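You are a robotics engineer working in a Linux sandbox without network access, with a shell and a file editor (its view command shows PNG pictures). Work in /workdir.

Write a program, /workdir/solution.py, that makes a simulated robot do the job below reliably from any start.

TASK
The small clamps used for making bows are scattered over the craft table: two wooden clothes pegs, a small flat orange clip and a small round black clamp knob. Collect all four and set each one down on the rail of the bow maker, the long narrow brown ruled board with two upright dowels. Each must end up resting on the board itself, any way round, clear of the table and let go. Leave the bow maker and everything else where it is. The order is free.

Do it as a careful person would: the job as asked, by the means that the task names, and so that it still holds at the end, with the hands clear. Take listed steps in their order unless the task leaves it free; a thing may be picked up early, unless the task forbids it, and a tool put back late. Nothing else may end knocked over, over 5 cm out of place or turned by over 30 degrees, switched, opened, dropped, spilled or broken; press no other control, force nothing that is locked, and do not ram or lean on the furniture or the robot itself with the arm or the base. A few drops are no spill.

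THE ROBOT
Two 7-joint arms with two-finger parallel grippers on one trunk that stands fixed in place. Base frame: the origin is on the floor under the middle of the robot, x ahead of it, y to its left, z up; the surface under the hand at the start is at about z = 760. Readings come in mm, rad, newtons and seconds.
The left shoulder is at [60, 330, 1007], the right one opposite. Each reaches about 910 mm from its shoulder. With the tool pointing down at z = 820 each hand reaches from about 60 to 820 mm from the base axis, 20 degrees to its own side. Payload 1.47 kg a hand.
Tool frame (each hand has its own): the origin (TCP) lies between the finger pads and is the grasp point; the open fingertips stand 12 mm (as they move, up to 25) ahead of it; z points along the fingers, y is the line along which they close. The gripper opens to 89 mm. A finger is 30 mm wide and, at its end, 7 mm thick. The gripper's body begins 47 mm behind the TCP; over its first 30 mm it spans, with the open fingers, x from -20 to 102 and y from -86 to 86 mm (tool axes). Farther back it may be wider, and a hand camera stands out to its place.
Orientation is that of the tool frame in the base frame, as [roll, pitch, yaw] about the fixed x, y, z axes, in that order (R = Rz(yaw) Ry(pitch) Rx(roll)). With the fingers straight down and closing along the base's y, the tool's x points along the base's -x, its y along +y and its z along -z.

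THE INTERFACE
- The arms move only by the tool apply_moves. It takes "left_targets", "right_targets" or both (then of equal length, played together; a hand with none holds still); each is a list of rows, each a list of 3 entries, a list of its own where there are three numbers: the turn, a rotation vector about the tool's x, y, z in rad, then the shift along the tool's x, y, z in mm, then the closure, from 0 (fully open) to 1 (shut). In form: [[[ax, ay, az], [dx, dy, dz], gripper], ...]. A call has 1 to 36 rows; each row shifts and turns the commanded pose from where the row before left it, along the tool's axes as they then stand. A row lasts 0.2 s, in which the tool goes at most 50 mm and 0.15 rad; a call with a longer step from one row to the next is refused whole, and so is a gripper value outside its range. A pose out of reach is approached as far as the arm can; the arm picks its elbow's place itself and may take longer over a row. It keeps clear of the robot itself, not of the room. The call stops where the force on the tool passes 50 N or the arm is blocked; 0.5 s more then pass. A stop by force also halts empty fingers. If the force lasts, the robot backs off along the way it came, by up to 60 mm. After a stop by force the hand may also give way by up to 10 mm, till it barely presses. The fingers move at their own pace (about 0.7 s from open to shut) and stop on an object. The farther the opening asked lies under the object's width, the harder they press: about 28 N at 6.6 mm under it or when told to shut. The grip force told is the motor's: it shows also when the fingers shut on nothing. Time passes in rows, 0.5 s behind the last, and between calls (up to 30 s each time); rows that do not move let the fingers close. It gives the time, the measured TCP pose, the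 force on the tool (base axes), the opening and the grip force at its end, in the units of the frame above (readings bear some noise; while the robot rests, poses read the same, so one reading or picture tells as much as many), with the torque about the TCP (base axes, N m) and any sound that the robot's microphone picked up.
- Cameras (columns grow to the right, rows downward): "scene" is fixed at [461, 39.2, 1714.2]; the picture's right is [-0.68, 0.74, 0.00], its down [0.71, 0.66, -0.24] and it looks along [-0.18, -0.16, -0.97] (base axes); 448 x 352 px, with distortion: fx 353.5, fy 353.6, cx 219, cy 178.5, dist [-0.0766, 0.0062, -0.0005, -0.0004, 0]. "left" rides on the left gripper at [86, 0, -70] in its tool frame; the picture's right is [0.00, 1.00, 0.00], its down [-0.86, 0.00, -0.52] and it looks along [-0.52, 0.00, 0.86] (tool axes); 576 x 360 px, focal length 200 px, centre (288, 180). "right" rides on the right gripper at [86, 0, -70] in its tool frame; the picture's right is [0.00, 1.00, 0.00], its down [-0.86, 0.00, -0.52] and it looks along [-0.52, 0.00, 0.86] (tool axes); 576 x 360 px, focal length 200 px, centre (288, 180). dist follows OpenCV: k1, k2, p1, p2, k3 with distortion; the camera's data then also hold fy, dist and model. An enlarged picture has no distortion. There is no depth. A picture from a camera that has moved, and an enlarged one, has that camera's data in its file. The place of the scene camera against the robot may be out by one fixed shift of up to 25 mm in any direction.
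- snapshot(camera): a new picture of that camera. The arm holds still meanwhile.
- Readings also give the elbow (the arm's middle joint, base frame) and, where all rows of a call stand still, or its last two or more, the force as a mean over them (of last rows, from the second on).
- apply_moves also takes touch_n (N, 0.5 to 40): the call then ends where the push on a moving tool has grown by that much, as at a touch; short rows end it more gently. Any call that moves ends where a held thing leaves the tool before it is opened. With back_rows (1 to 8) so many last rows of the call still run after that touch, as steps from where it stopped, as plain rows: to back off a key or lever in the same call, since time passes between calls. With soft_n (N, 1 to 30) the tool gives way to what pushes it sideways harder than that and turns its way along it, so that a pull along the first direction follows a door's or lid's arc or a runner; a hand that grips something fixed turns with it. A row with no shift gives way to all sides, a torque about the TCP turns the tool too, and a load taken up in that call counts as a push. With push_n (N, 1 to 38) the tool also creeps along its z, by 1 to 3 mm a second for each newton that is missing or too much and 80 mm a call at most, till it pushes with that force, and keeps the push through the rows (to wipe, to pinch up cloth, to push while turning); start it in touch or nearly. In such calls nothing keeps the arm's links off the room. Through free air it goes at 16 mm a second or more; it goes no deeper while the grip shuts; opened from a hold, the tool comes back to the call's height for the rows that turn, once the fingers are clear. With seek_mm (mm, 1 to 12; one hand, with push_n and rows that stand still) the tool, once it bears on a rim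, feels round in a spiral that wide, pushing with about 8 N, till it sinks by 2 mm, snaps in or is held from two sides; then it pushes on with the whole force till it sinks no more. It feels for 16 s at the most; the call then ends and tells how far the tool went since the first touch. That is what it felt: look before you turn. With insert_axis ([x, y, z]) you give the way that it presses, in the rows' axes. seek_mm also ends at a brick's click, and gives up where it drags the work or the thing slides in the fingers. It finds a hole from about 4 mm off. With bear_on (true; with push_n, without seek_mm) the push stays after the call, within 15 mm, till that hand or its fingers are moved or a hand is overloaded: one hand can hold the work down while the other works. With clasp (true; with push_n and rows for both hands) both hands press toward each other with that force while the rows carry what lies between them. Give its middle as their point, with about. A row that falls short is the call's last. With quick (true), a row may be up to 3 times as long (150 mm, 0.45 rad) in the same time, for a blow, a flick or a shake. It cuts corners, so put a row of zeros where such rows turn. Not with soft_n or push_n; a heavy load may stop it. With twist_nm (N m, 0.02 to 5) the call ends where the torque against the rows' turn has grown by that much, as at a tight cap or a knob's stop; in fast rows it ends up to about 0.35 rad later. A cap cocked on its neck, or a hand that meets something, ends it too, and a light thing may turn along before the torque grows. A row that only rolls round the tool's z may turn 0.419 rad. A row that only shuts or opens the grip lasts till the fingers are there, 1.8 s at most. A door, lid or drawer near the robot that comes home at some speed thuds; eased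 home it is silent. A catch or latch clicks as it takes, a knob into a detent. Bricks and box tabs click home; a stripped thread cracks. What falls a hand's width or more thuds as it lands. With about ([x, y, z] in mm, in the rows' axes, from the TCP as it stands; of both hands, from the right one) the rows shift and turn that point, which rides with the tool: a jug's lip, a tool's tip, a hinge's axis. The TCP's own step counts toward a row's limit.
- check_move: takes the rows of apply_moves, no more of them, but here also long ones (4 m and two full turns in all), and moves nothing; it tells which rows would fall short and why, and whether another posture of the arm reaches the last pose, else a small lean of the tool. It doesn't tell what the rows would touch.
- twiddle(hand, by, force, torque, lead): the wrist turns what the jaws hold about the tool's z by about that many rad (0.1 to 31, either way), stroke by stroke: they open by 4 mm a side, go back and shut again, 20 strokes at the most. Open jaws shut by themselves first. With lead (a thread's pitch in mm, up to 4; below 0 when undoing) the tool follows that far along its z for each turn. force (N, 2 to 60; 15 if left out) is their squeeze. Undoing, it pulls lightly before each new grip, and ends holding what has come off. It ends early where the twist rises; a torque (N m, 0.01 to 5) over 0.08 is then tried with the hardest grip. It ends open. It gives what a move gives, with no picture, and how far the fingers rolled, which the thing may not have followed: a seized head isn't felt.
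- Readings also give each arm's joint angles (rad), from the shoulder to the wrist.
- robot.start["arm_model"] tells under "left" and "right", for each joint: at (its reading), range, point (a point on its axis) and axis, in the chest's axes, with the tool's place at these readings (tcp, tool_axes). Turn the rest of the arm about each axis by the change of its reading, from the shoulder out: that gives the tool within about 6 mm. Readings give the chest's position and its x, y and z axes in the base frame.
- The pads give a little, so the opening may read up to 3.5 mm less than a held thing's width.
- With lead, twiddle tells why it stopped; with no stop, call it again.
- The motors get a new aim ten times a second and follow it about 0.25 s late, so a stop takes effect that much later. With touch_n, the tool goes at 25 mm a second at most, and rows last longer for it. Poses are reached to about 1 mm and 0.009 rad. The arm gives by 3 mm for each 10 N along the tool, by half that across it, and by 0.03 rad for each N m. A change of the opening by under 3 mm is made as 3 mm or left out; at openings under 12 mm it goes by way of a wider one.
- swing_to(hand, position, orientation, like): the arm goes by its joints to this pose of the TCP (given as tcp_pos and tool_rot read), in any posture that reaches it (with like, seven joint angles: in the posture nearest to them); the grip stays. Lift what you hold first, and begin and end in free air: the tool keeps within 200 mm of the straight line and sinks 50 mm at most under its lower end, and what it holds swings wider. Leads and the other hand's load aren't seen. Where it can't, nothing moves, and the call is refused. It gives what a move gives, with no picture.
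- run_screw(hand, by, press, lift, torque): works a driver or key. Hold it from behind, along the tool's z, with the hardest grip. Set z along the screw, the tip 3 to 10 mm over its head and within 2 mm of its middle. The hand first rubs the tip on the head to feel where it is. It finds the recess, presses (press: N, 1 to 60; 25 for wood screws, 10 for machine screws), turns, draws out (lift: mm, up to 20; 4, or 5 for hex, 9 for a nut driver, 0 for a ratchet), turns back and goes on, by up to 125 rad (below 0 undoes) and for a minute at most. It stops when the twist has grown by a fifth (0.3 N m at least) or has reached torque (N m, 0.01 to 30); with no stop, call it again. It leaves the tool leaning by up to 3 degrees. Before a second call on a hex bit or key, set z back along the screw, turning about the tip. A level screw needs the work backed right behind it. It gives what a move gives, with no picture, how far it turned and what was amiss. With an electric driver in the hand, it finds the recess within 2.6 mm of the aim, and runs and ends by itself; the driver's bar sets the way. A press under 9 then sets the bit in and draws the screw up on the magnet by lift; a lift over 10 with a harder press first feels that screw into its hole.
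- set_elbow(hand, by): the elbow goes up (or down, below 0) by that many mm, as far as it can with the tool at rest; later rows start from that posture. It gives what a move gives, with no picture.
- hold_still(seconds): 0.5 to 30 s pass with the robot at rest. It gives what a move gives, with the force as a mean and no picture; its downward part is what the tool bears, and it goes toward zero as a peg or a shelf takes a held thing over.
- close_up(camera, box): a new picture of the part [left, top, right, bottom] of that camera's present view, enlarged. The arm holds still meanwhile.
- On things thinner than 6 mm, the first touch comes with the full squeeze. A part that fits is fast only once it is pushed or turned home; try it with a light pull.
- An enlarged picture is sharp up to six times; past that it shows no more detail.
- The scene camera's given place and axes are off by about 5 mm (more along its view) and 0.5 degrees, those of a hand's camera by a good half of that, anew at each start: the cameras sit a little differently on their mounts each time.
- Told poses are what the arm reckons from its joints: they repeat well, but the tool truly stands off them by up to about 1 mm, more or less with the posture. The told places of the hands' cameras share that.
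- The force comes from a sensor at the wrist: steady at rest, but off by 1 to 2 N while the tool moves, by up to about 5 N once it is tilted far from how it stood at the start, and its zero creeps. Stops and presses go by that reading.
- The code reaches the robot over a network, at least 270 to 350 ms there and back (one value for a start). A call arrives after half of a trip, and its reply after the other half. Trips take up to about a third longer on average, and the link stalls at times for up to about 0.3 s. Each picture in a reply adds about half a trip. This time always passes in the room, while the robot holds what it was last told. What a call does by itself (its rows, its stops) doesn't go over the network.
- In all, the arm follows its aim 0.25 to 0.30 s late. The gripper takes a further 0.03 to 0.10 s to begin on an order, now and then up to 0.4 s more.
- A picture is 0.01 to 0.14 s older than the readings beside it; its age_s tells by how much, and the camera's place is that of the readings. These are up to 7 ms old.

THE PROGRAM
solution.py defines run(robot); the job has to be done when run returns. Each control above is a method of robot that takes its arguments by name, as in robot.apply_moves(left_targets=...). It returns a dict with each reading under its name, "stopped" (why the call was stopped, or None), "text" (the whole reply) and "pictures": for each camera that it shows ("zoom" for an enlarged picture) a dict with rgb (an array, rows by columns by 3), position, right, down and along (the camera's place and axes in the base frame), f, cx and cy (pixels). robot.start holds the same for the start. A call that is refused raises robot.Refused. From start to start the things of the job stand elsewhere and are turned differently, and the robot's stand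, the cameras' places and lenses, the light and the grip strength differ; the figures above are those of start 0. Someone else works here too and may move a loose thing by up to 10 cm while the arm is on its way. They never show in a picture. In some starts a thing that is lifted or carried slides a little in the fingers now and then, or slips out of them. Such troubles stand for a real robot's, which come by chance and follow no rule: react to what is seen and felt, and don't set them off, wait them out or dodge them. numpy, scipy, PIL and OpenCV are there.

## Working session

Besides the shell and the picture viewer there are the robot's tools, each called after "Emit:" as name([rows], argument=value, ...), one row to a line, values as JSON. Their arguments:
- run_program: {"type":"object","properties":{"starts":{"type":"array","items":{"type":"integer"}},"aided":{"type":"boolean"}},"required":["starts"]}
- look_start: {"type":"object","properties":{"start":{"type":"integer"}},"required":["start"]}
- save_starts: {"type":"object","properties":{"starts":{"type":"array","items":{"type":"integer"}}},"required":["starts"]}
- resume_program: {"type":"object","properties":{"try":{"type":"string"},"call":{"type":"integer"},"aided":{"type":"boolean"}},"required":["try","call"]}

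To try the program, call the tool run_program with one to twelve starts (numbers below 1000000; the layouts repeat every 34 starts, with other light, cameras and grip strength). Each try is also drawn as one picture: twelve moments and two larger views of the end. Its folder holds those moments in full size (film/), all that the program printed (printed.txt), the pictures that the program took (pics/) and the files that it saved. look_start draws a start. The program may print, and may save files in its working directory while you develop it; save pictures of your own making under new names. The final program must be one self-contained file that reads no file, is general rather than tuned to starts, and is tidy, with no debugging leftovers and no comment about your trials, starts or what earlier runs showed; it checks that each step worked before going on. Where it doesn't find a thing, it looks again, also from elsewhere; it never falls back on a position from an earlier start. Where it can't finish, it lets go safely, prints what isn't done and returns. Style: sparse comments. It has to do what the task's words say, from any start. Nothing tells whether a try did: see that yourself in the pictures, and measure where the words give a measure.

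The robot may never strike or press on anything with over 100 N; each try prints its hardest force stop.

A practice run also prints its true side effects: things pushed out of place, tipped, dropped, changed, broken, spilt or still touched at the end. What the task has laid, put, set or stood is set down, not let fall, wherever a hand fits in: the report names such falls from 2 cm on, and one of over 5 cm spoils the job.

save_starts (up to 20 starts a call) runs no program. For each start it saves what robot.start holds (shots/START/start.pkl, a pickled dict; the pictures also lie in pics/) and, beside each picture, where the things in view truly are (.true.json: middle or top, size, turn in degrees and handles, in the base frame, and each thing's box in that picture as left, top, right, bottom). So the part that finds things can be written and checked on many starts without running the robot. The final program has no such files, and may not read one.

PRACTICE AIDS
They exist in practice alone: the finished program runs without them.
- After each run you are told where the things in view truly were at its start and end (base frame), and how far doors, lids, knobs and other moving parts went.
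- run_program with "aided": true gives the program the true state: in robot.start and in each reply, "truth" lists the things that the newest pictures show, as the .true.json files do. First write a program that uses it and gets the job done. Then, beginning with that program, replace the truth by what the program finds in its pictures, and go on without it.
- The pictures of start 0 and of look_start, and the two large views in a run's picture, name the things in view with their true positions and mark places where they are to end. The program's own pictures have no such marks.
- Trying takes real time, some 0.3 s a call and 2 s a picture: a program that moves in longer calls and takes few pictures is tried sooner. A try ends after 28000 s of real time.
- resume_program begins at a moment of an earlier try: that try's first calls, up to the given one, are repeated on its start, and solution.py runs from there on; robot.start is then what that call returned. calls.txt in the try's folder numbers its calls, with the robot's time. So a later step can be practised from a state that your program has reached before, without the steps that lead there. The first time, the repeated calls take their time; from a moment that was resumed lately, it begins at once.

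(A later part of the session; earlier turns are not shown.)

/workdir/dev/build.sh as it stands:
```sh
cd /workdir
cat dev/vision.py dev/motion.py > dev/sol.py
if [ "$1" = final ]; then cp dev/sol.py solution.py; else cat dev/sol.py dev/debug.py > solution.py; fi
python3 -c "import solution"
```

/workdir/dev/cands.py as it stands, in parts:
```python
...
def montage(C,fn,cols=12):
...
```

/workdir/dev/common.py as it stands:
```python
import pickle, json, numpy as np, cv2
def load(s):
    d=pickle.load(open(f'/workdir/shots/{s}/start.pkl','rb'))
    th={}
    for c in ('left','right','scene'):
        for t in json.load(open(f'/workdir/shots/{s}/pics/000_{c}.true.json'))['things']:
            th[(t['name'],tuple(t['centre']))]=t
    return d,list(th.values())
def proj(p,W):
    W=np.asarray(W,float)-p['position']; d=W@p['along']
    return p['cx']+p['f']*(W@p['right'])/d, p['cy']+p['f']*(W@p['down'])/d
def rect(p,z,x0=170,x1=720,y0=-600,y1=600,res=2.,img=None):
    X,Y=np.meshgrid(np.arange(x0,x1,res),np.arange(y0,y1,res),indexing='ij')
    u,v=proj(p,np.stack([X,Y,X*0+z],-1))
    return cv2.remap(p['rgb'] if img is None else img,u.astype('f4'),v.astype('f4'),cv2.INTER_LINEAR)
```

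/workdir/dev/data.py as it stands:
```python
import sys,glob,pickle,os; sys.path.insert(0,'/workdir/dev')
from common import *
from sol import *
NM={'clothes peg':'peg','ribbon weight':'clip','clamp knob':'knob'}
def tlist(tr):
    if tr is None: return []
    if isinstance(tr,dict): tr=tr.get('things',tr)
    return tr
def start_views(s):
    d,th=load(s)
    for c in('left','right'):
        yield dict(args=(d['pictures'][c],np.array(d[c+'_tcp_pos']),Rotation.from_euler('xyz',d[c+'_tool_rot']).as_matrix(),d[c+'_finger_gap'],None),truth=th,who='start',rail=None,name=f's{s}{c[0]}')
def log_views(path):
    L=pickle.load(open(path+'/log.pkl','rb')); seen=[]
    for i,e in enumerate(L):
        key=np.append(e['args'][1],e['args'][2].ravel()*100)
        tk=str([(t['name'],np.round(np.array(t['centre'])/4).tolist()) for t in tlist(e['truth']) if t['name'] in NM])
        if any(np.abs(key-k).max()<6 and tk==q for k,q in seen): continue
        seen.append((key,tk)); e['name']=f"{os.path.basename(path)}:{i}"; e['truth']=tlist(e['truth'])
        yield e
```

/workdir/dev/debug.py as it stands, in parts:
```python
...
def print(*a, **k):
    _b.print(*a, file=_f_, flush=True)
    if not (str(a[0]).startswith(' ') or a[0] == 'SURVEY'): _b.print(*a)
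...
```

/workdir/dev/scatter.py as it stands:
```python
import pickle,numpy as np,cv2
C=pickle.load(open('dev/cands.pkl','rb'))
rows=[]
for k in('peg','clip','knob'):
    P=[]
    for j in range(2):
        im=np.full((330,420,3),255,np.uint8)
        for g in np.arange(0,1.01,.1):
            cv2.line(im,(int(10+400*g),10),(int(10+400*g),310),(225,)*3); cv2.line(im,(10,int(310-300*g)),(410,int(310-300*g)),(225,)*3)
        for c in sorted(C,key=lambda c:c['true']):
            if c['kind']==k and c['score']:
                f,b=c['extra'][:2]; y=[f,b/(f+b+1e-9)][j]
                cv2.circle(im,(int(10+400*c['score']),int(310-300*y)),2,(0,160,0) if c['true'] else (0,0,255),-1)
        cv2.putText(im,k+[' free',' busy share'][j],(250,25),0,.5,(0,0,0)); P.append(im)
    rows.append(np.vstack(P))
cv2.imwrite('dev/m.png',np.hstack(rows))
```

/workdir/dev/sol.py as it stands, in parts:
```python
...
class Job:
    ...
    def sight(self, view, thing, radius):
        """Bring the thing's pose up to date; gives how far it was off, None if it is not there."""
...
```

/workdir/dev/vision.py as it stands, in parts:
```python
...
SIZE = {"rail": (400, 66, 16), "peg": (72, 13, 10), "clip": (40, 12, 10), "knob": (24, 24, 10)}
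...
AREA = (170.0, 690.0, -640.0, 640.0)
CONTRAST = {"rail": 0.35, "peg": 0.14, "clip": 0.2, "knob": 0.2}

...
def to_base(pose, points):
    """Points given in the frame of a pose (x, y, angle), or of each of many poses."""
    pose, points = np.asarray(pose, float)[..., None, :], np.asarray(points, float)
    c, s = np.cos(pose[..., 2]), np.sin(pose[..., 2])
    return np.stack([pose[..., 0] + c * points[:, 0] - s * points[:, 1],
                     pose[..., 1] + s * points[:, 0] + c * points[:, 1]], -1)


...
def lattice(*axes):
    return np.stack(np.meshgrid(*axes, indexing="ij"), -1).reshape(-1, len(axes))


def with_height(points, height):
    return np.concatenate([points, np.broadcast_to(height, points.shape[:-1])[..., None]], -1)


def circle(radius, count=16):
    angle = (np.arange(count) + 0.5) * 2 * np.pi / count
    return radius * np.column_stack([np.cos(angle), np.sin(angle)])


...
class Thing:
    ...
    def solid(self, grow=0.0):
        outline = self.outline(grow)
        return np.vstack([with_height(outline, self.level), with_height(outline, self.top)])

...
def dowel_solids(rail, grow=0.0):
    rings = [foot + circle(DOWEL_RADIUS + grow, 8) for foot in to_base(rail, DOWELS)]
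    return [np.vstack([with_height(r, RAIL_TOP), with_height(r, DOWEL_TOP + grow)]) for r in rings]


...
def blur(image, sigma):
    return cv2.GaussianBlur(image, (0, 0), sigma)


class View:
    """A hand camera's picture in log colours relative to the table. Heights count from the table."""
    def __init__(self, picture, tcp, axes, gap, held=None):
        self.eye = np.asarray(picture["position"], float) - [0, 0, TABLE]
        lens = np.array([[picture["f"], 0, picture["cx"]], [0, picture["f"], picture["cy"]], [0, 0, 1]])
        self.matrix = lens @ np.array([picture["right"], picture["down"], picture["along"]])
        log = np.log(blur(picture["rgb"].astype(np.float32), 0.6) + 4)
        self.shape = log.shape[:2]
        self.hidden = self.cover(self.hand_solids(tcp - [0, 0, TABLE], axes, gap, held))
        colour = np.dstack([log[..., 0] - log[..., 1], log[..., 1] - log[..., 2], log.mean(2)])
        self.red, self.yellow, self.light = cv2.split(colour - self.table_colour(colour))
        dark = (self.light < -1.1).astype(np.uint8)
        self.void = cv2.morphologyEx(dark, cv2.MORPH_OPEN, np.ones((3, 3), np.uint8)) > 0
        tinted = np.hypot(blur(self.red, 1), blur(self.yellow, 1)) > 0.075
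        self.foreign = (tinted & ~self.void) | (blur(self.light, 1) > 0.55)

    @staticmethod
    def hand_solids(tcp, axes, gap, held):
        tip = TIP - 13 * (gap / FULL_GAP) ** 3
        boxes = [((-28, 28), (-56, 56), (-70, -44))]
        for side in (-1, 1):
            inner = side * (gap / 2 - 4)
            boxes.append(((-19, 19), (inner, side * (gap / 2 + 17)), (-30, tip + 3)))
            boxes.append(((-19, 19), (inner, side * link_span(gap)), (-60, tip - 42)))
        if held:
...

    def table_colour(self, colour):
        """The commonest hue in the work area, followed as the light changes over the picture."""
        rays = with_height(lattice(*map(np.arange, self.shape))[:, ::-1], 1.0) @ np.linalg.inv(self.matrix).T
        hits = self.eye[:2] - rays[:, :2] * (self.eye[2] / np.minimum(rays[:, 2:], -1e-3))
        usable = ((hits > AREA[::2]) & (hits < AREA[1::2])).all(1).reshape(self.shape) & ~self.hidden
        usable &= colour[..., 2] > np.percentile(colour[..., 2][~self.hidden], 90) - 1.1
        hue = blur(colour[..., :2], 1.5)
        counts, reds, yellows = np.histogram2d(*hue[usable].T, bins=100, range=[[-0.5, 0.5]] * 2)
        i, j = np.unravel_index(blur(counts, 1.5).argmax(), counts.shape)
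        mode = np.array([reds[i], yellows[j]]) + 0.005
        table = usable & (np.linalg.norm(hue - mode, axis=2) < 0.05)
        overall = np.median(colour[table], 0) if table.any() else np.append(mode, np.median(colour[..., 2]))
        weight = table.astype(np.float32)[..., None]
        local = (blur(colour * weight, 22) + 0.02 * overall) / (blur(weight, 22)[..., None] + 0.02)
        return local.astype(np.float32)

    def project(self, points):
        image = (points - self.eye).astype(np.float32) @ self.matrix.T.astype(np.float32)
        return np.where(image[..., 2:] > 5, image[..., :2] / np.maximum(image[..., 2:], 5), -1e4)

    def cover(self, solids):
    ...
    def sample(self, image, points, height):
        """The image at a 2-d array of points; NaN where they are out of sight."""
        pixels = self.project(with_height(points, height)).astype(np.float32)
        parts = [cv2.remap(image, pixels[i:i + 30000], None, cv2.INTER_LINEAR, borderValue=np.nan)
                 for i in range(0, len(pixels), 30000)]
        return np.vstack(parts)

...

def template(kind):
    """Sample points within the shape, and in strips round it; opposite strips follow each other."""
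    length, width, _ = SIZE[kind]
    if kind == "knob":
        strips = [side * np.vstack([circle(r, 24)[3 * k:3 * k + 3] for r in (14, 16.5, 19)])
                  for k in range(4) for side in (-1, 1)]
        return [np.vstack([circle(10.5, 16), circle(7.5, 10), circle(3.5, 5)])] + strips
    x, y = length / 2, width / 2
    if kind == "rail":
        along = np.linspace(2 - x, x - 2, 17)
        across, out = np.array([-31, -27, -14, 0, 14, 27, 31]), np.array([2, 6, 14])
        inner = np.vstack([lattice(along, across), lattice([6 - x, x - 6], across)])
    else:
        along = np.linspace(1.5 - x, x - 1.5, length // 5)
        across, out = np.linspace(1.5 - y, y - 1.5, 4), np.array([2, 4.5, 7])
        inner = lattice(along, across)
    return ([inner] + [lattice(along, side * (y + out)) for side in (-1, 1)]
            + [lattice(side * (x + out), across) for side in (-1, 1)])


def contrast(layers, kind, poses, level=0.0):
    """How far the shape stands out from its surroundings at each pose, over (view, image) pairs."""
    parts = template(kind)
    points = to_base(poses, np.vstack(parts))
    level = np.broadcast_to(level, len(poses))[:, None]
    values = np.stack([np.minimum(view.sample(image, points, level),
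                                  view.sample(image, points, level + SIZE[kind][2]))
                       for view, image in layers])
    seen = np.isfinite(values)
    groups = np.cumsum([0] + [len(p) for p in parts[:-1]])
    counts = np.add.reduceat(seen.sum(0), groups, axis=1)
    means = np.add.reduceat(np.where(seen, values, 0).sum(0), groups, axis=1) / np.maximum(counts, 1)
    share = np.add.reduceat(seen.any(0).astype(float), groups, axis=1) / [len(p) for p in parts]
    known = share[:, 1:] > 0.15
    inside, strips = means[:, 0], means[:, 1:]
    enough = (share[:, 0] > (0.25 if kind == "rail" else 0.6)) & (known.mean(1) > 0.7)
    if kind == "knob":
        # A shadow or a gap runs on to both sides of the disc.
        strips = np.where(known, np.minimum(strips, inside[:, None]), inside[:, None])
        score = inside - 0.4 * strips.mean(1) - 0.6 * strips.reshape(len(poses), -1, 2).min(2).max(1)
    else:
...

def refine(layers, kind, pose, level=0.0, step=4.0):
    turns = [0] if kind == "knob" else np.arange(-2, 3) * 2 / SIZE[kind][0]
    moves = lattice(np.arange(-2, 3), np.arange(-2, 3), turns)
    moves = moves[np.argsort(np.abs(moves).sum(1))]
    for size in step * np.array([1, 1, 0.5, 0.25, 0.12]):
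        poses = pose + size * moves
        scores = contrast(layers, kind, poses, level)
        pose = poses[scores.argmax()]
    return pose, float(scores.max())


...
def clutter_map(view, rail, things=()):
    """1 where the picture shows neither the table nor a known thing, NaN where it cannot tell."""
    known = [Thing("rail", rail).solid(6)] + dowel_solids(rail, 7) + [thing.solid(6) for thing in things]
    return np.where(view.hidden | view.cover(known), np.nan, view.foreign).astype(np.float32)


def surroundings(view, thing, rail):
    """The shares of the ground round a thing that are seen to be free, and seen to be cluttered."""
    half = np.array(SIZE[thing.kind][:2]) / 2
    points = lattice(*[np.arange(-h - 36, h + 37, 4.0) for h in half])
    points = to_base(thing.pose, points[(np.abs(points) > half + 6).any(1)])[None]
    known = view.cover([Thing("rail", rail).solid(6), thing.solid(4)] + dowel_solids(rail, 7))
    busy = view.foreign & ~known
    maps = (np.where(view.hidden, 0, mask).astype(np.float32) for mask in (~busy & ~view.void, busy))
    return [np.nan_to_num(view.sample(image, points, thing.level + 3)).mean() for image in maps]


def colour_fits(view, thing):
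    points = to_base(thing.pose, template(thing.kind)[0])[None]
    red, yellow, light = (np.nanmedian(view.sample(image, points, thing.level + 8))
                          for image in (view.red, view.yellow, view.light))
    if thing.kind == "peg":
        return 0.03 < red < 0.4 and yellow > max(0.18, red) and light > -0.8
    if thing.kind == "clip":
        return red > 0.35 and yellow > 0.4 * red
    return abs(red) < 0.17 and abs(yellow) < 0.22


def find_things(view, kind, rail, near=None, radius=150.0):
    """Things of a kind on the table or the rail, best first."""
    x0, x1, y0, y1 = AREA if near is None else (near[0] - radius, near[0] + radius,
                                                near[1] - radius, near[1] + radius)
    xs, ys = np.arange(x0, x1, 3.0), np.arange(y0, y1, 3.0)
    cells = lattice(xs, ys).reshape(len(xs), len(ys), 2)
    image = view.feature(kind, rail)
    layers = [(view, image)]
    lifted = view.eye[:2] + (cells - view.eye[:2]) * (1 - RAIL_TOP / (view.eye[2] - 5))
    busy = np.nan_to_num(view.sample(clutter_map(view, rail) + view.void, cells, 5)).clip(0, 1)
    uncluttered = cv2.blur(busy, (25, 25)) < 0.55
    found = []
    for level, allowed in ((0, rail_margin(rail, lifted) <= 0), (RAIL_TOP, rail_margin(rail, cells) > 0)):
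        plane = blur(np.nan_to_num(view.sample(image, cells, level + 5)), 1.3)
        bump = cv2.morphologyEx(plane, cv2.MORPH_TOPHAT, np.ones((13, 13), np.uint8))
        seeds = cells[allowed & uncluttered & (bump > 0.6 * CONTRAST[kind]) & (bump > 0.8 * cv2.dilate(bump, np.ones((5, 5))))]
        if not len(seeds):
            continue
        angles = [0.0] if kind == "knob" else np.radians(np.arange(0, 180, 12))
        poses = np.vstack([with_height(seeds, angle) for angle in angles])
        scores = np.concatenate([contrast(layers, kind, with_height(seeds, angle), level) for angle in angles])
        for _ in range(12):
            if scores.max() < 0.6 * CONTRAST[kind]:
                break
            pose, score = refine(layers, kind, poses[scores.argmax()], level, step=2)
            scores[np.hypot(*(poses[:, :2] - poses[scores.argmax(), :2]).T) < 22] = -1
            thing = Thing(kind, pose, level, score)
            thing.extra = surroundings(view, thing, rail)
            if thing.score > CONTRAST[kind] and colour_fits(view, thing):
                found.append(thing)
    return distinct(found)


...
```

View /workdir/dev/m.png

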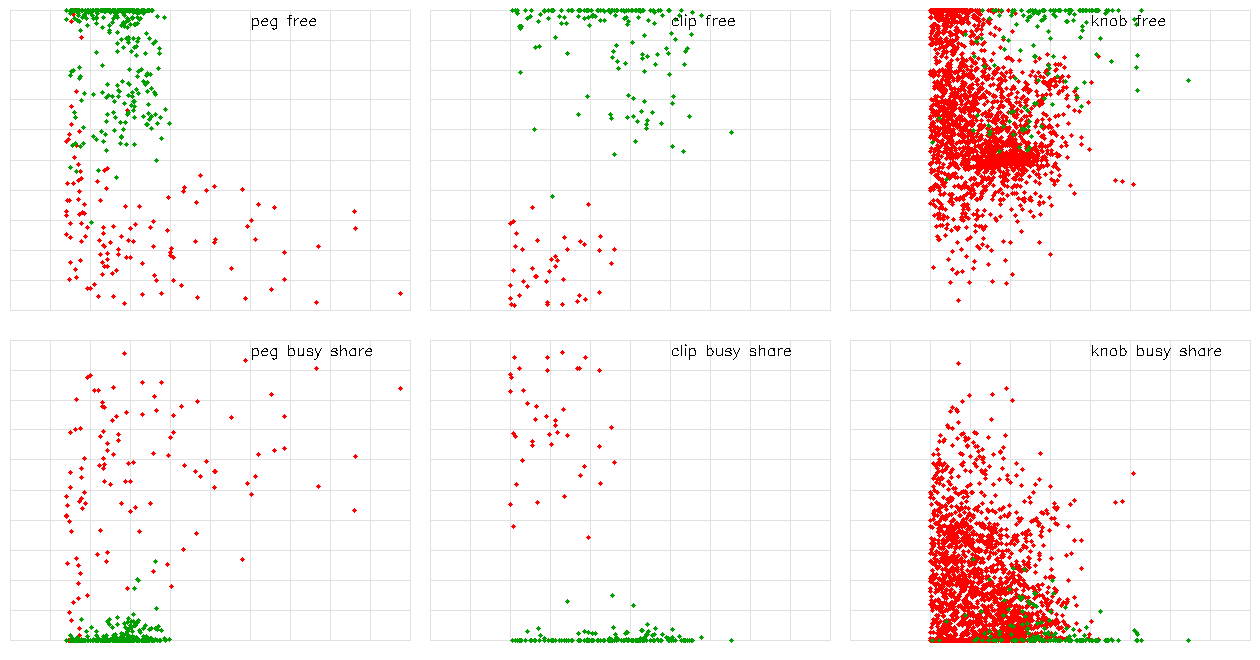

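```bash
cd /workdir && python3 - <<'E'
s=open('dev/vision.py').read()
a=s.index('def template(kind)'); b=s.index('def refine(')
s=s[:a]+'''def template(kind):
    """Sample points within the shape, then those round it."""
    length, width, _ = SIZE[kind]
    if kind == "knob":
        return [np.vstack([circle(r, 20) for r in radii]) for radii in ((6, 8.5, 10.5), (14, 16, 18))]
    x, y = length / 2, width / 2
    if kind == "rail":
        along = np.linspace(2 - x, x - 2, 17)
        across, out = np.array([-31, -27, -14, 0, 14, 27, 31]), np.array([2, 6, 14])
        inner = np.vstack([lattice(along, across), lattice([6 - x, x - 6], across)])
    else:
        along = np.linspace(1.5 - x, x - 1.5, length // 5)
        across, out = np.linspace(1.5 - y, y - 1.5, 4), np.array([2, 4.5, 7])
        inner = lattice(along, across)
    return ([inner] + [lattice(along, side * (y + out)) for side in (-1, 1)]
            + [lattice(side * (x + out), across) for side in (-1, 1)])


def contrast(layers, kind, poses, level=0.0):
    """How far the shape stands out from its surroundings at each pose, over (view, image) pairs."""
    parts = template(kind)
    points = to_base(poses, np.vstack(parts))
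    level = np.broadcast_to(level, len(poses))[:, None]
    values = np.stack([np.minimum(view.sample(image, points, level),
                                  view.sample(image, points, level + SIZE[kind][2]))
                       for view, image in layers])
    if kind == "knob":
        # Unlike a shadow or a gap, the knob has an edge in most directions.
        inside, outside = values[0].reshape(len(poses), 2, 3, -1).mean(2).transpose(1, 0, 2)
        steps = np.sort(np.nan_to_num(inside - outside), axis=1)
        return steps[:, 3:11].mean(1)
    seen = np.isfinite(values)
    groups = np.cumsum([0] + [len(p) for p in parts[:-1]])
    counts = np.add.reduceat(seen.sum(0), groups, axis=1)
    means = np.add.reduceat(np.where(seen, values, 0).sum(0), groups, axis=1) / np.maximum(counts, 1)
    share = np.add.reduceat(seen.any(0).astype(float), groups, axis=1) / [len(p) for p in parts]
    known = share[:, 1:] > 0.15
    around = (means[:, 1:] * known).sum(1) / np.maximum(known.sum(1), 1)
    worst = np.where(known, means[:, 1:], -np.inf).max(1).clip(around)
    enough = (share[:, 0] > (0.25 if kind == "rail" else 0.6)) & (known.sum(1) >= 3)
    return np.where(enough, means[:, 0] - 0.6 * around - 0.4 * worst, -1.0)


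'''+s[b:]
s=s.replace('"knob": 0.2}','"knob": 0.15}')
open('dev/vision.py','w').write(s)
E
sh dev/build.sh; export OMP_NUM_THREADS=1 OPENBLAS_NUM_THREADS=1; time python3 dev/cands.py starts 005 006 2>&1 | tail; python3 dev/scatter.py
```

```text
peg true 311 [0.14 0.15 0.17 0.27 0.4 ] missed 14 false 123 [0.98 0.86 0.86 0.77 0.77 0.69 0.69 0.66]
clip true 158 [0.21 0.22 0.27 0.47 0.75] missed 13 false 41 [0.46 0.45 0.43 0.42 0.42 0.4  0.39 0.39]
knob true 147 [0.17 0.2  0.27 0.43 0.8 ] missed 0 false 1531 [0.48 0.42 0.42 0.39 0.38 0.37 0.37 0.37]
real	1m7.070s
user	2m9.539s
sys	0m1.420s
```

View /workdir/dev/m.png

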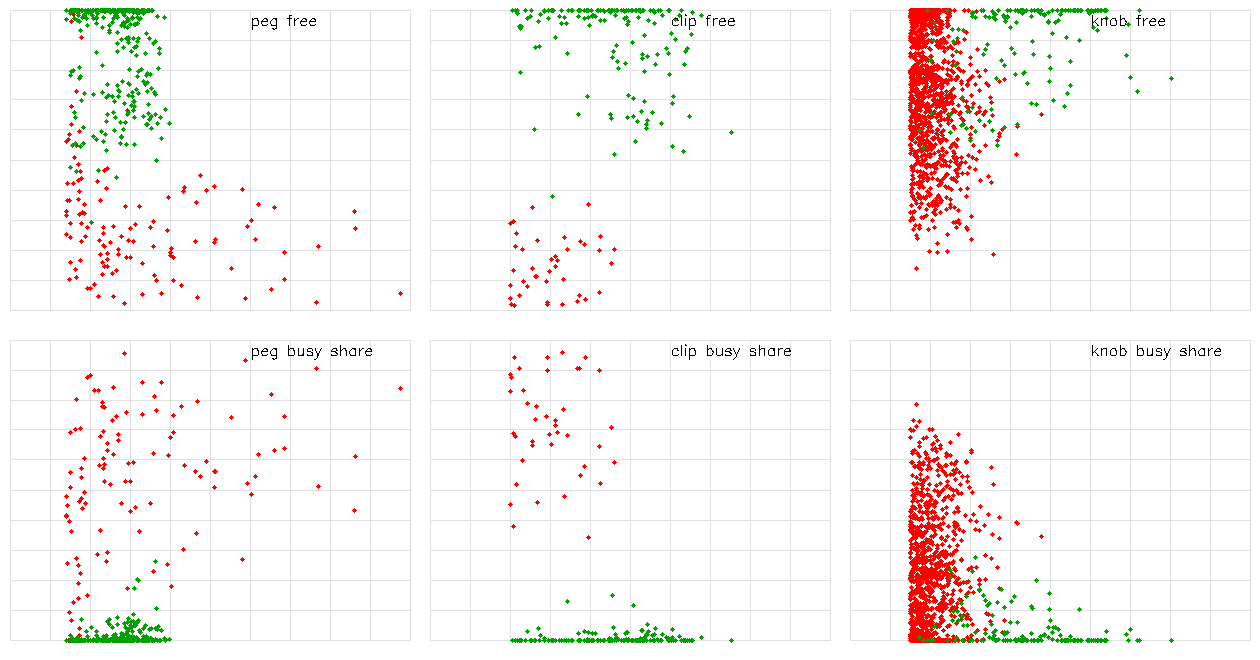

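```bash
cd /workdir && python3 - <<'E'
import sys; sys.path.insert(0,'/workdir/dev')
from cands import *
C=pickle.load(open('dev/cands.pkl','rb'))
def dedupe(L):
    K=[]
    for c in L:
        if not any(k['name'].split(':')[0]==c['name'].split(':')[0] and np.hypot(*(k['pose']-c['pose'])[:2])<40 for k in K): K.append(c)
    return K
L=dedupe(sorted([c for c in C if c['kind']=='knob' and not c['true'] and c['extra'][1]<0.2*sum(c['extra'])],key=lambda c:-c['score']))[:36]
L+=sorted([c for c in C if c['kind']=='knob' and c['true'] and c['score']],key=lambda c:c['score'])[:24]
montage(L,'dev/m.png')
E
```

```text
(no output)
```

View /workdir/dev/m.png

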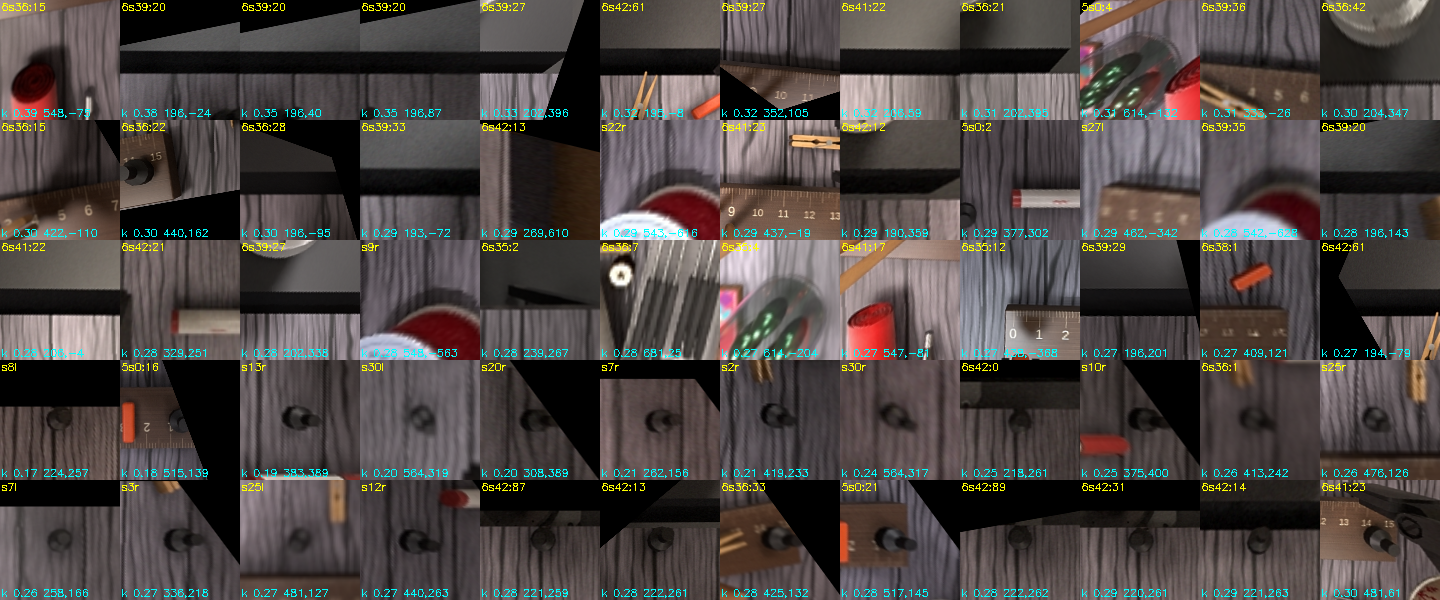

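```bash
cd /workdir && python3 - <<'E'
s=open('dev/vision.py').read()
s=s.replace('''        # Unlike a shadow or a gap, the knob has an edge in most directions.
        inside, outside = values[0].reshape(len(poses), 2, 3, -1).mean(2).transpose(1, 0, 2)
        steps = np.sort(np.nan_to_num(inside - outside), axis=1)
        return steps[:, 3:11].mean(1)
''','''        # The knob has an edge in most directions, while a shadow or a gap runs on to both sides.
        inside, outside = values[0].reshape(len(poses), 2, 3, -1).mean(2).transpose(1, 0, 2)
        steps = np.nan_to_num(inside - outside)
        weakest_axis = steps.reshape(len(poses), 2, -1).max(1).min(1)
        return np.minimum(np.sort(steps, axis=1)[:, 6:18].mean(1), weakest_axis)
''').replace("circle(r, 20) for r in radii","circle(r, 32) for r in radii")
open('dev/vision.py','w').write(s)
E
cat > dev/mk.py <<'E'
import sys; sys.path.insert(0,'/workdir/dev')
from cands import *
C=pickle.load(open('dev/cands.pkl','rb')); K=sys.argv[1]
def dedupe(L):
    K=[]
    for c in L:
        if not any(k['name'].split(':')[0]==c['name'].split(':')[0] and np.hypot(*(k['pose']-c['pose'])[:2])<40 for k in K): K.append(c)
    return K
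L=dedupe(sorted([c for c in C if c['kind']==K and not c['true'] and c['extra'][1]<0.3*sum(c['extra'])],key=lambda c:-c['score']))[:int(sys.argv[2])]
L+=sorted([c for c in C if c['kind']==K and c['true']],key=lambda c:c['score'] or 0)[:int(sys.argv[3])]
montage(L,'dev/m.png')
E
sh dev/build.sh; export OMP_NUM_THREADS=1 OPENBLAS_NUM_THREADS=1; time python3 dev/cands.py starts 005 006 2>&1 | tail -1; python3 dev/mk.py knob 36 24
```

```text
knob true 146 [0.16 0.19 0.25 0.42 0.75] missed 2 false 1233 [0.51 0.44 0.42 0.4  0.39 0.39 0.38 0.37]
real	1m15.835s
user	2m25.134s
sys	0m2.164s
```

View /workdir/dev/m.png

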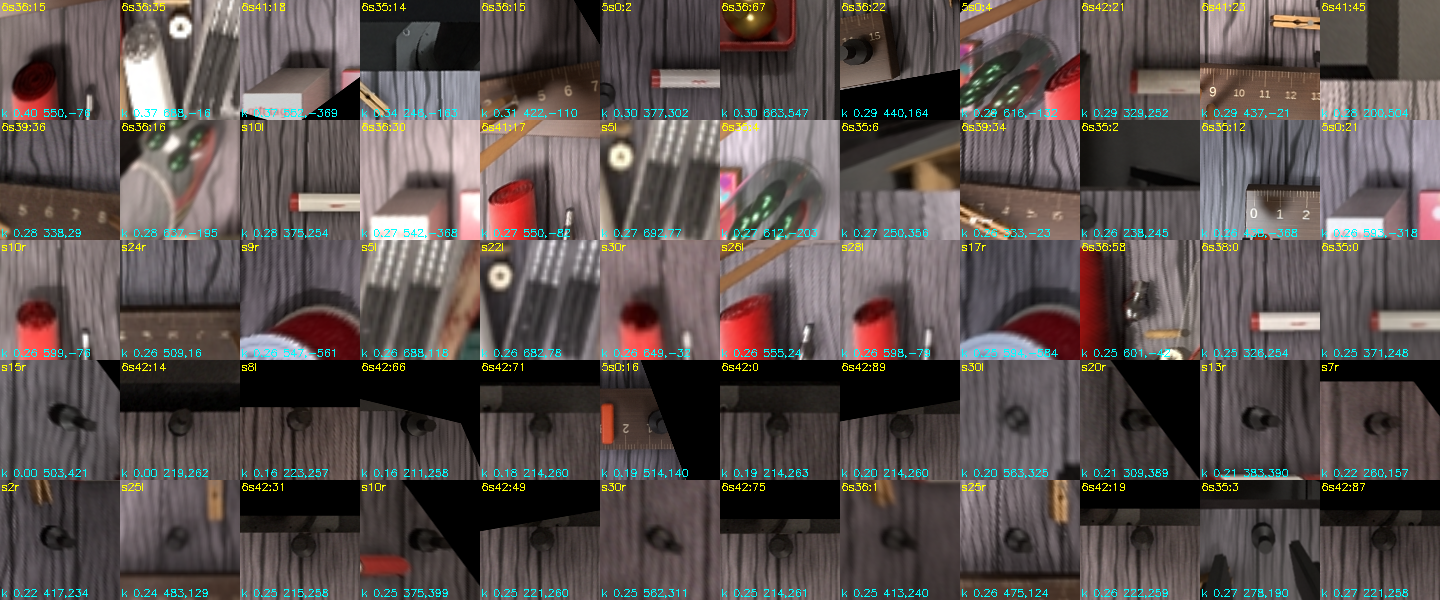

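```bash
cd /workdir && python3 - <<'E'
s=open('dev/vision.py').read()
a=s.index('        # The knob has an edge in most'); b=s.index('    seen = np.isfinite(values)')
s=s[:a]+'''        # The knob is dark all over and has an edge in most directions; a shadow or a gap runs on.
        inside, outside = values[0].reshape(len(poses), 2, 3, -1).mean(2).transpose(1, 0, 2)
        darkness = np.sort(np.nan_to_num(inside), axis=1)[:, 2:18].mean(1)
        steps = np.nan_to_num(darkness[:, None] - outside)
        weakest_axis = steps.reshape(len(poses), 2, -1).max(1).min(1)
        return np.minimum(np.median(steps, axis=1), 0.5 * (np.median(steps, axis=1) + weakest_axis))
'''+s[b:]
open('dev/vision.py','w').write(s)
E
sh dev/build.sh; export OMP_NUM_THREADS=1 OPENBLAS_NUM_THREADS=1; time python3 dev/cands.py starts 005 006 2>&1 | tail -1; python3 dev/mk.py knob 36 24
```

```text
knob true 149 [0.18 0.19 0.25 0.42 0.78] missed 1 false 908 [0.71 0.61 0.56 0.56 0.55 0.54 0.51 0.49]
real	1m17.441s
user	2m29.598s
sys	0m2.082s
```

View /workdir/dev/m.png

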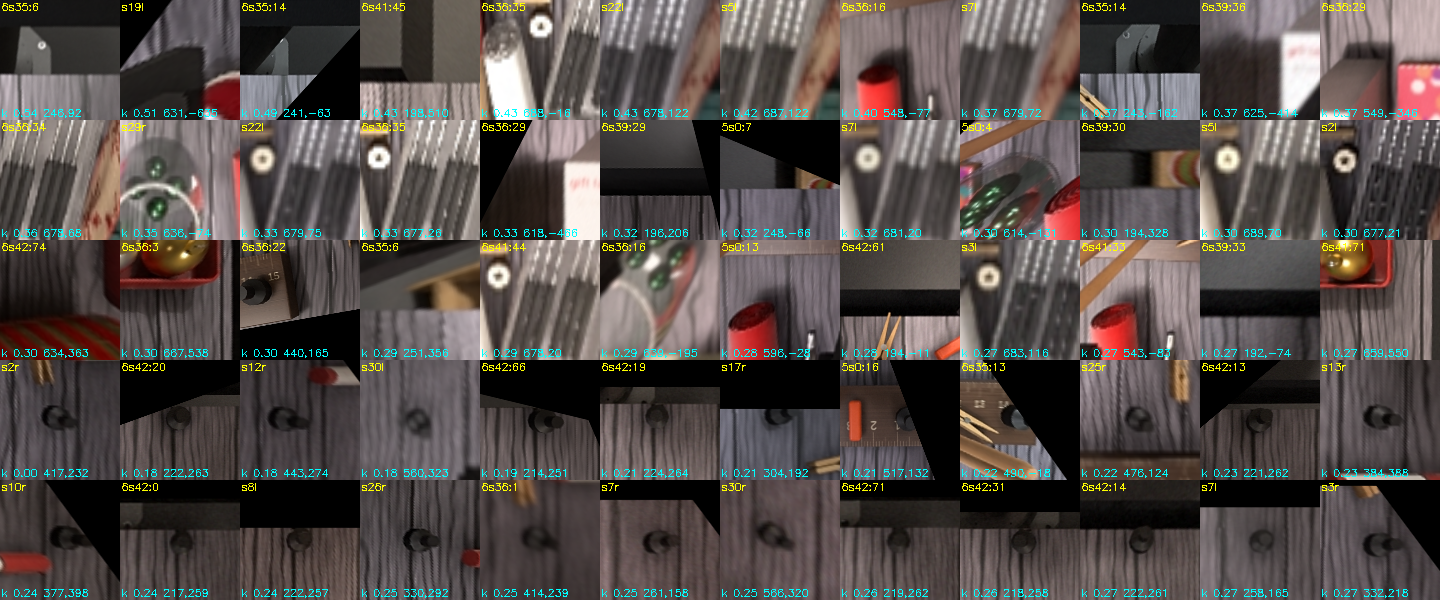

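```bash
cd /workdir && python3 - <<'E'
s=open('dev/vision.py').read()
a=s.index('        darkness = np.sort('); b=s.index('    seen = np.isfinite(values)')
s=s[:a]+'''        darkness = np.sort(np.nan_to_num(inside), axis=1)[:, :24].mean(1)
        steps = np.nan_to_num(darkness[:, None] - outside)
        weakest_axis = steps.reshape(len(poses), 2, -1).max(1).min(1)
        return np.minimum(np.sort(steps, axis=1)[:, 8:20].mean(1), weakest_axis + 0.08)
'''+s[b:]
a=s.index('def surroundings('); b=s.index('def colour_fits(')
s=s[:a]+'''def surroundings(view, thing, rail):
    """The shares of the ground round a thing that are seen to be free, and seen to be cluttered."""
    half = np.array(SIZE[thing.kind][:2]) / 2
    points = lattice(*[np.arange(-h - 28, h + 29, 4.0) for h in half])
    points = to_base(thing.pose, points[(np.abs(points) > half + 3).any(1)])[None]
    known = view.cover([Thing("rail", rail).solid(6)] + dowel_solids(rail, 7))
    own = view.hidden | view.cover([thing.solid(3)])
    busy = view.foreign & ~known
    odd = (np.abs(blur(view.light, 1)) > 0.4) & ~known & ~busy
    maps = (np.where(own, 0, mask).astype(np.float32) for mask in (~busy & ~odd, busy, odd))
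    return [np.nan_to_num(view.sample(image, points, thing.level + 3)).mean() for image in maps]


'''+s[b:]
open('dev/vision.py','w').write(s)
s=open('dev/scatter.py').read()
s=s.replace("f,b=c['extra'][:2]; y=[f,b/(f+b+1e-9)][j]","f,b,o=c['extra']; y=[f/(f+b+o+1e-9),b/(f+b+o+1e-9)][j]")
open('dev/scatter.py','w').write(s)
E
sh dev/build.sh; export OMP_NUM_THREADS=1 OPENBLAS_NUM_THREADS=1; time python3 dev/cands.py starts 005 006 2>&1 | tail -1; python3 dev/scatter.py
```

```text
knob true 149 [0.15 0.17 0.26 0.44 0.82] missed 0 false 1065 [0.55 0.53 0.47 0.47 0.43 0.43 0.43 0.42]
real	1m11.924s
user	2m18.943s
sys	0m1.889s
```

View /workdir/dev/m.png

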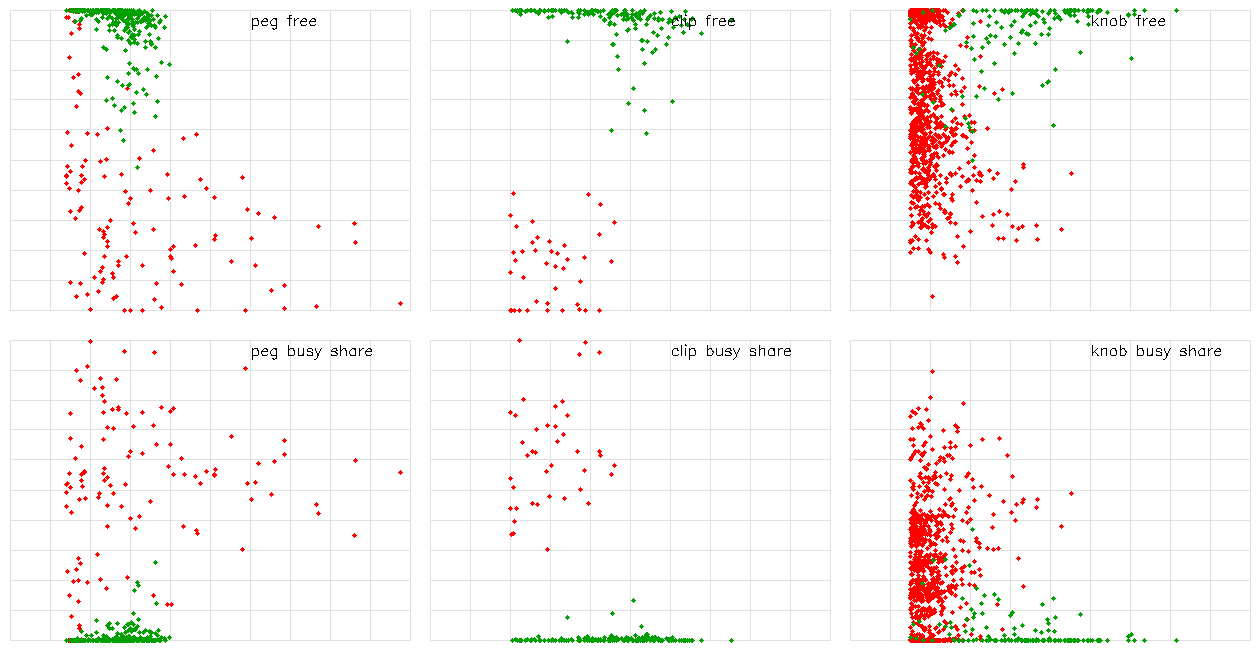

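```bash
cd /workdir && cat > dev/t2.py <<'E'
import sys; sys.path.insert(0,'/workdir/dev')
from data import *
import warnings
def edge(v,ys):
    xs=np.arange(140.,360,2)
    cells=lattice(xs,ys).reshape(len(xs),len(ys),2)
    val=v.sample(np.where(v.hidden,np.nan,np.clip(v.light,-1,0)).astype('f4'),cells,0)
    st=val[8:]-val[:-8]
    ok=np.isfinite(st)
    sc=np.where(ok.sum(1)>=6,[np.median(r[o]) if o.any() else 0 for r,o in zip(st,ok)],0)
    sc=np.convolve(sc,[1,2,3,4,3,2,1],'same')/16
    i=sc.argmax(); return xs[i+4],sc[i]
for s in range(34):
    o=f'{s}:'
    for e in start_views(s):
        v=View(*e['args'])
        for ys in (np.arange(-500.,0,10),np.arange(0.,500,10)):
            x,c=edge(v,ys); o+=f' {x:.0f}' if c>0.3 else ' -'
    print(o,end=' | ')
for p in sorted(glob.glob('runs/00[56]*')):
    print(); print(p[5:],end=' ')
    for e in log_views(p):
        x,c=edge(View(*e['args']),np.arange(-500.,500,10)); print(f'{x:.0f}/{c*10:.0f}' if c>0.2 else '-',end=' ')
E
python3 dev/t2.py
```

```text
0: 252 250 258 258 | 1: 256 254 260 260 | 2: 212 212 208 206 | 3: 204 206 - - | 4: - - - - | 5: 220 - 204 202 | 6: 260 258 252 254 | 7: - - - - | 8: - - 198 198 | 9: - - - - | 10: 252 252 254 254 | 11: - - 248 248 | 12: 256 258 - - | 13: 304 304 302 302 | 14: 304 302 304 306 | 15: 252 250 248 248 | 16: 254 254 - - | 17: 250 252 - - | 18: 304 304 304 304 | 19: 306 306 304 304 | 20: 258 258 256 254 | 21: 254 254 - - | 22: - - 210 208 | 23: - - - - | 24: 308 308 308 304 | 25: 306 306 300 - | 26: - - - - | 27: 304 302 302 304 | 28: 254 254 - - | 29: 258 258 - - | 30: 306 306 306 306 | 31: 302 304 308 306 | 32: 254 254 - - | 33: 248 250 - - | 
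005_start0 250/9 254/9 254/9 - - - 256/8 256/8 - 254/7 - - - - 254/8 - 256/8 252/7 252/9 254/9 - - 
006_start35 246/9 256/9 248/9 250/9 - - 256/6 256/7 248/8 226/3 256/8 256/9 - - 254/9 256/9 260/5 258/7 246/10 256/9 - - 
006_start36 200/9 200/9 - 218/6 - - - - - - 206/9 - - - - 210/9 212/9 208/10 204/9 204/10 204/10 204/10 204/10 - - 200/9 202/9 - - - - 214/5 - 202/9 202/10 - - - - - 
006_start38 206/9 206/9 - 
006_start39 202/9 200/9 - - - - 204/6 - 206/10 206/10 202/10 204/10 208/9 208/9 - 204/10 208/9 208/10 206/10 206/10 204/7 204/8 202/10 204/10 202/9 200/8 - - 
006_start41 202/9 200/9 - - - - 206/7 182/6 206/6 206/4 - - 206/10 206/9 - 202/9 216/9 218/10 210/10 204/10 202/10 202/10 - - 202/9 200/9 - - - - - 210/10 - - 228/6 - 226/4 204/9 200/9 212/8 
006_start42 206/9 204/9 - - - - 202/8 202/9 206/9 206/6 198/7 206/9 - 206/8 - 206/8 - 206/9 206/10 - - 202/10 202/10 202/10 204/10 202/8 202/9 202/10 206/9 204/9 - - 206/7 208/3 206/6 206/8 206/6 
```

```bash
cd /workdir && python3 - <<'E'
s=open('dev/vision.py').read()
a=s.index('        self.red, self.yellow, self.light = cv2.split'); b=s.index('    @staticmethod')
s=s[:a]+'''        rays = with_height(lattice(*map(np.arange, self.shape))[:, ::-1], 1.0) @ np.linalg.inv(self.matrix).T
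        ground = self.eye[:2] - rays[:, :2] * (self.eye[2] / np.minimum(rays[:, 2:], -1e-3))
        ground = ground.reshape(*self.shape, 2)
        self.red, self.yellow, self.light = cv2.split(colour - self.table_colour(colour, ground))
        dark = (self.light < -1.1).astype(np.uint8)
        self.void = cv2.morphologyEx(dark, cv2.MORPH_OPEN, np.ones((3, 3), np.uint8)) > 0
        self.beyond = ground[..., 0] < self.near_edge()
        self.light[self.beyond] = 0
        tinted = np.hypot(blur(self.red, 1), blur(self.yellow, 1)) > 0.075
        self.foreign = ((tinted & ~self.void) | (blur(self.light, 1) > 0.55)) & ~self.beyond

'''+s[b:]
a=s.index('    def table_colour('); b=s.index('        usable &= colour')
s=s[:a]+'''    def table_colour(self, colour, ground):
        """The commonest hue in the work area, followed as the light changes over the picture."""
        usable = ((ground > AREA[::2]) & (ground < AREA[1::2])).all(2) & ~self.hidden
'''+s[b:]
s=s.replace('''    def project(self, points):''','''    def near_edge(self):
        """The x at which the dark gap before the robot gives way to the table, if that is in sight."""
        xs, ys = np.arange(AREA[0] - 30, AREA[0] + 170, 2), np.arange(-500.0, 500, 10)
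        image = np.where(self.hidden, np.nan, self.light.clip(-1, 0)).astype(np.float32)
        values = self.sample(image, lattice(xs, ys).reshape(len(xs), len(ys), 2), 0)
        steps = [row[np.isfinite(row)] for row in values[8:] - values[:-8]]
        steps = np.convolve([np.median(row) if len(row) > 5 else 0 for row in steps], np.hanning(9) / 4, "same")
        return xs[steps.argmax() + 4] if steps.max() > 0.5 else -np.inf

    def project(self, points):''')
s=s.replace("own = view.hidden | view.cover([thing.solid(3)])","own = view.hidden | view.beyond | view.cover([thing.solid(3)])")
s=s.replace("clutter_map(view, rail) + view.void, cells, 5)","clutter_map(view, rail) + (view.void & ~view.beyond), cells, 5)")
open('dev/vision.py','w').write(s)
E
sh dev/build.sh; export OMP_NUM_THREADS=1 OPENBLAS_NUM_THREADS=1; time python3 dev/cands.py starts 005 006 2>&1 | tail -3; python3 dev/scatter.py
```

```text
peg true 311 [0.14 0.15 0.17 0.26 0.4 ] missed 14 false 145 [0.98 0.86 0.86 0.77 0.77 0.69 0.69 0.66]
clip true 158 [0.21 0.22 0.27 0.47 0.75] missed 13 false 41 [0.46 0.45 0.43 0.42 0.42 0.4  0.39 0.39]
knob true 150 [0.15 0.17 0.27 0.44 0.82] missed 0 false 1044 [0.58 0.55 0.53 0.51 0.5  0.48 0.48 0.47]
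real	1m26.978s
user	2m48.708s
sys	0m2.235s
```

View /workdir/dev/m.png

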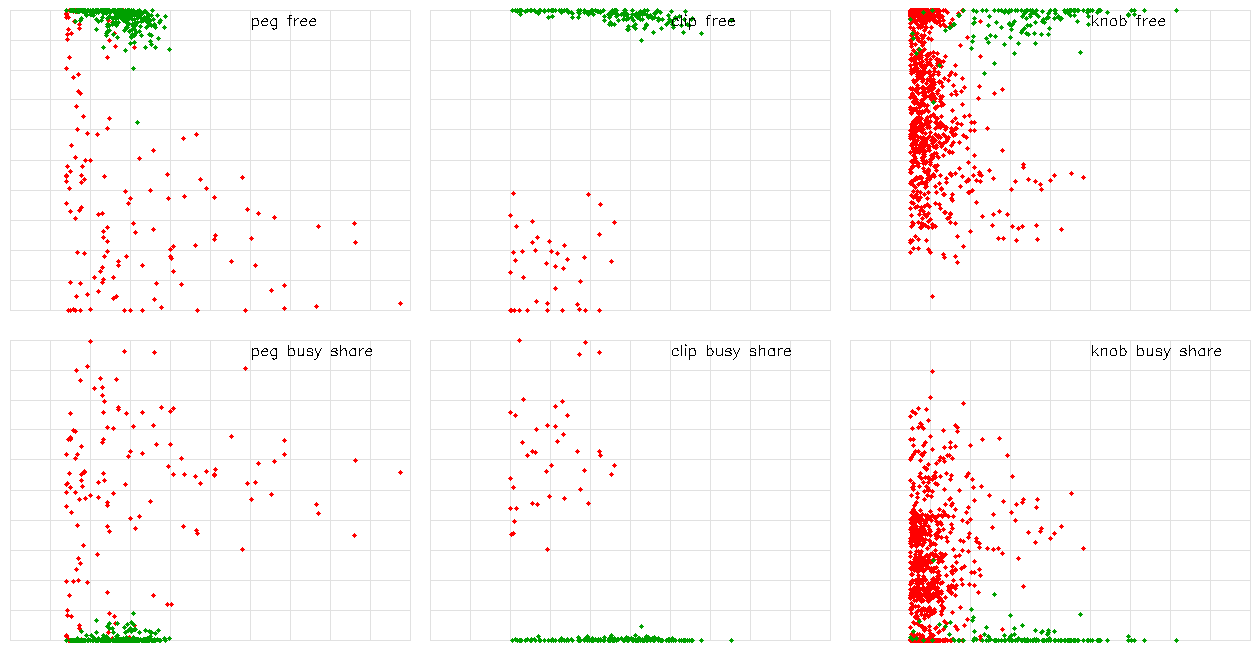

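```bash
cd /workdir && python3 - <<'E'
s=open('dev/vision.py').read()
a=s.index('def surroundings('); b=s.index('def colour_fits(')
s=s[:a]+'''def isolation(view, thing, rail):
    """1 where bare table or rail is seen all round the thing, falling to 0 amid clutter."""
    half = np.array(SIZE[thing.kind][:2]) / 2
    points = lattice(*[np.arange(-h - 28, h + 29, 4.0) for h in half])
    points = to_base(thing.pose, points[(np.abs(points) > half + 3).any(1)])[None]
    bare = ~view.foreign & (np.abs(blur(view.light, 1)) < 0.4)
    bare |= view.cover([Thing("rail", rail).solid(6)] + dowel_solids(rail, 7))
    unknown = view.hidden | view.beyond | view.cover([thing.solid(3)])
    values = view.sample(np.where(unknown, np.nan, bare).astype(np.float32), points, thing.level + 3)
    share = np.nansum(values) / max(np.isfinite(values).sum(), 0.3 * values.size)
    return np.clip((share - 0.5) / 0.3, 0, 1)


'''+s[b:]
s=s.replace("thing.extra = surroundings(view, thing, rail)","thing.score *= isolation(view, thing, rail)")
s=s.replace("clutter_map(view, rail) + (view.void & ~view.beyond), cells, 5)","clutter_map(view, rail) + (view.void & ~view.beyond), cells, 5)")
s=s.replace("    uncluttered = cv2.blur(busy, (25, 25)) < 0.55\n","    uncluttered = (cv2.blur(busy, (25, 25)) < 0.55) & (cells[..., 0] > view.edge)\n")
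s=s.replace("        self.beyond = ground[..., 0] < self.near_edge()\n","        self.edge = self.near_edge()\n        self.beyond = ground[..., 0] < self.edge\n")
open('dev/vision.py','w').write(s)
s=open('dev/mk.py').read()
s=s.replace(" and c['extra'][1]<0.3*sum(c['extra'])","").replace("c['kind']==K","c['kind'] in K")
open('dev/mk.py','w').write(s)
E
sh dev/build.sh; export OMP_NUM_THREADS=1 OPENBLAS_NUM_THREADS=1; time python3 dev/cands.py starts 005 006 2>&1 | tail -3; python3 dev/mk.py knob 24 24; cp dev/m.png dev/m1.png; python3 dev/mk.py peg,clip 18 30
```

```text
peg true 310 [0.14 0.15 0.17 0.26 0.4 ] missed 14 false 18 [0.26 0.18 0.17 0.17 0.17 0.17 0.16 0.16]
clip true 158 [0.21 0.22 0.27 0.47 0.75] missed 13 false 0 []
knob true 149 [0.15 0.17 0.28 0.45 0.82] missed 1 false 549 [0.33 0.33 0.3  0.29 0.29 0.28 0.28 0.27]
real	1m18.685s
user	2m31.649s
sys	0m1.957s
```

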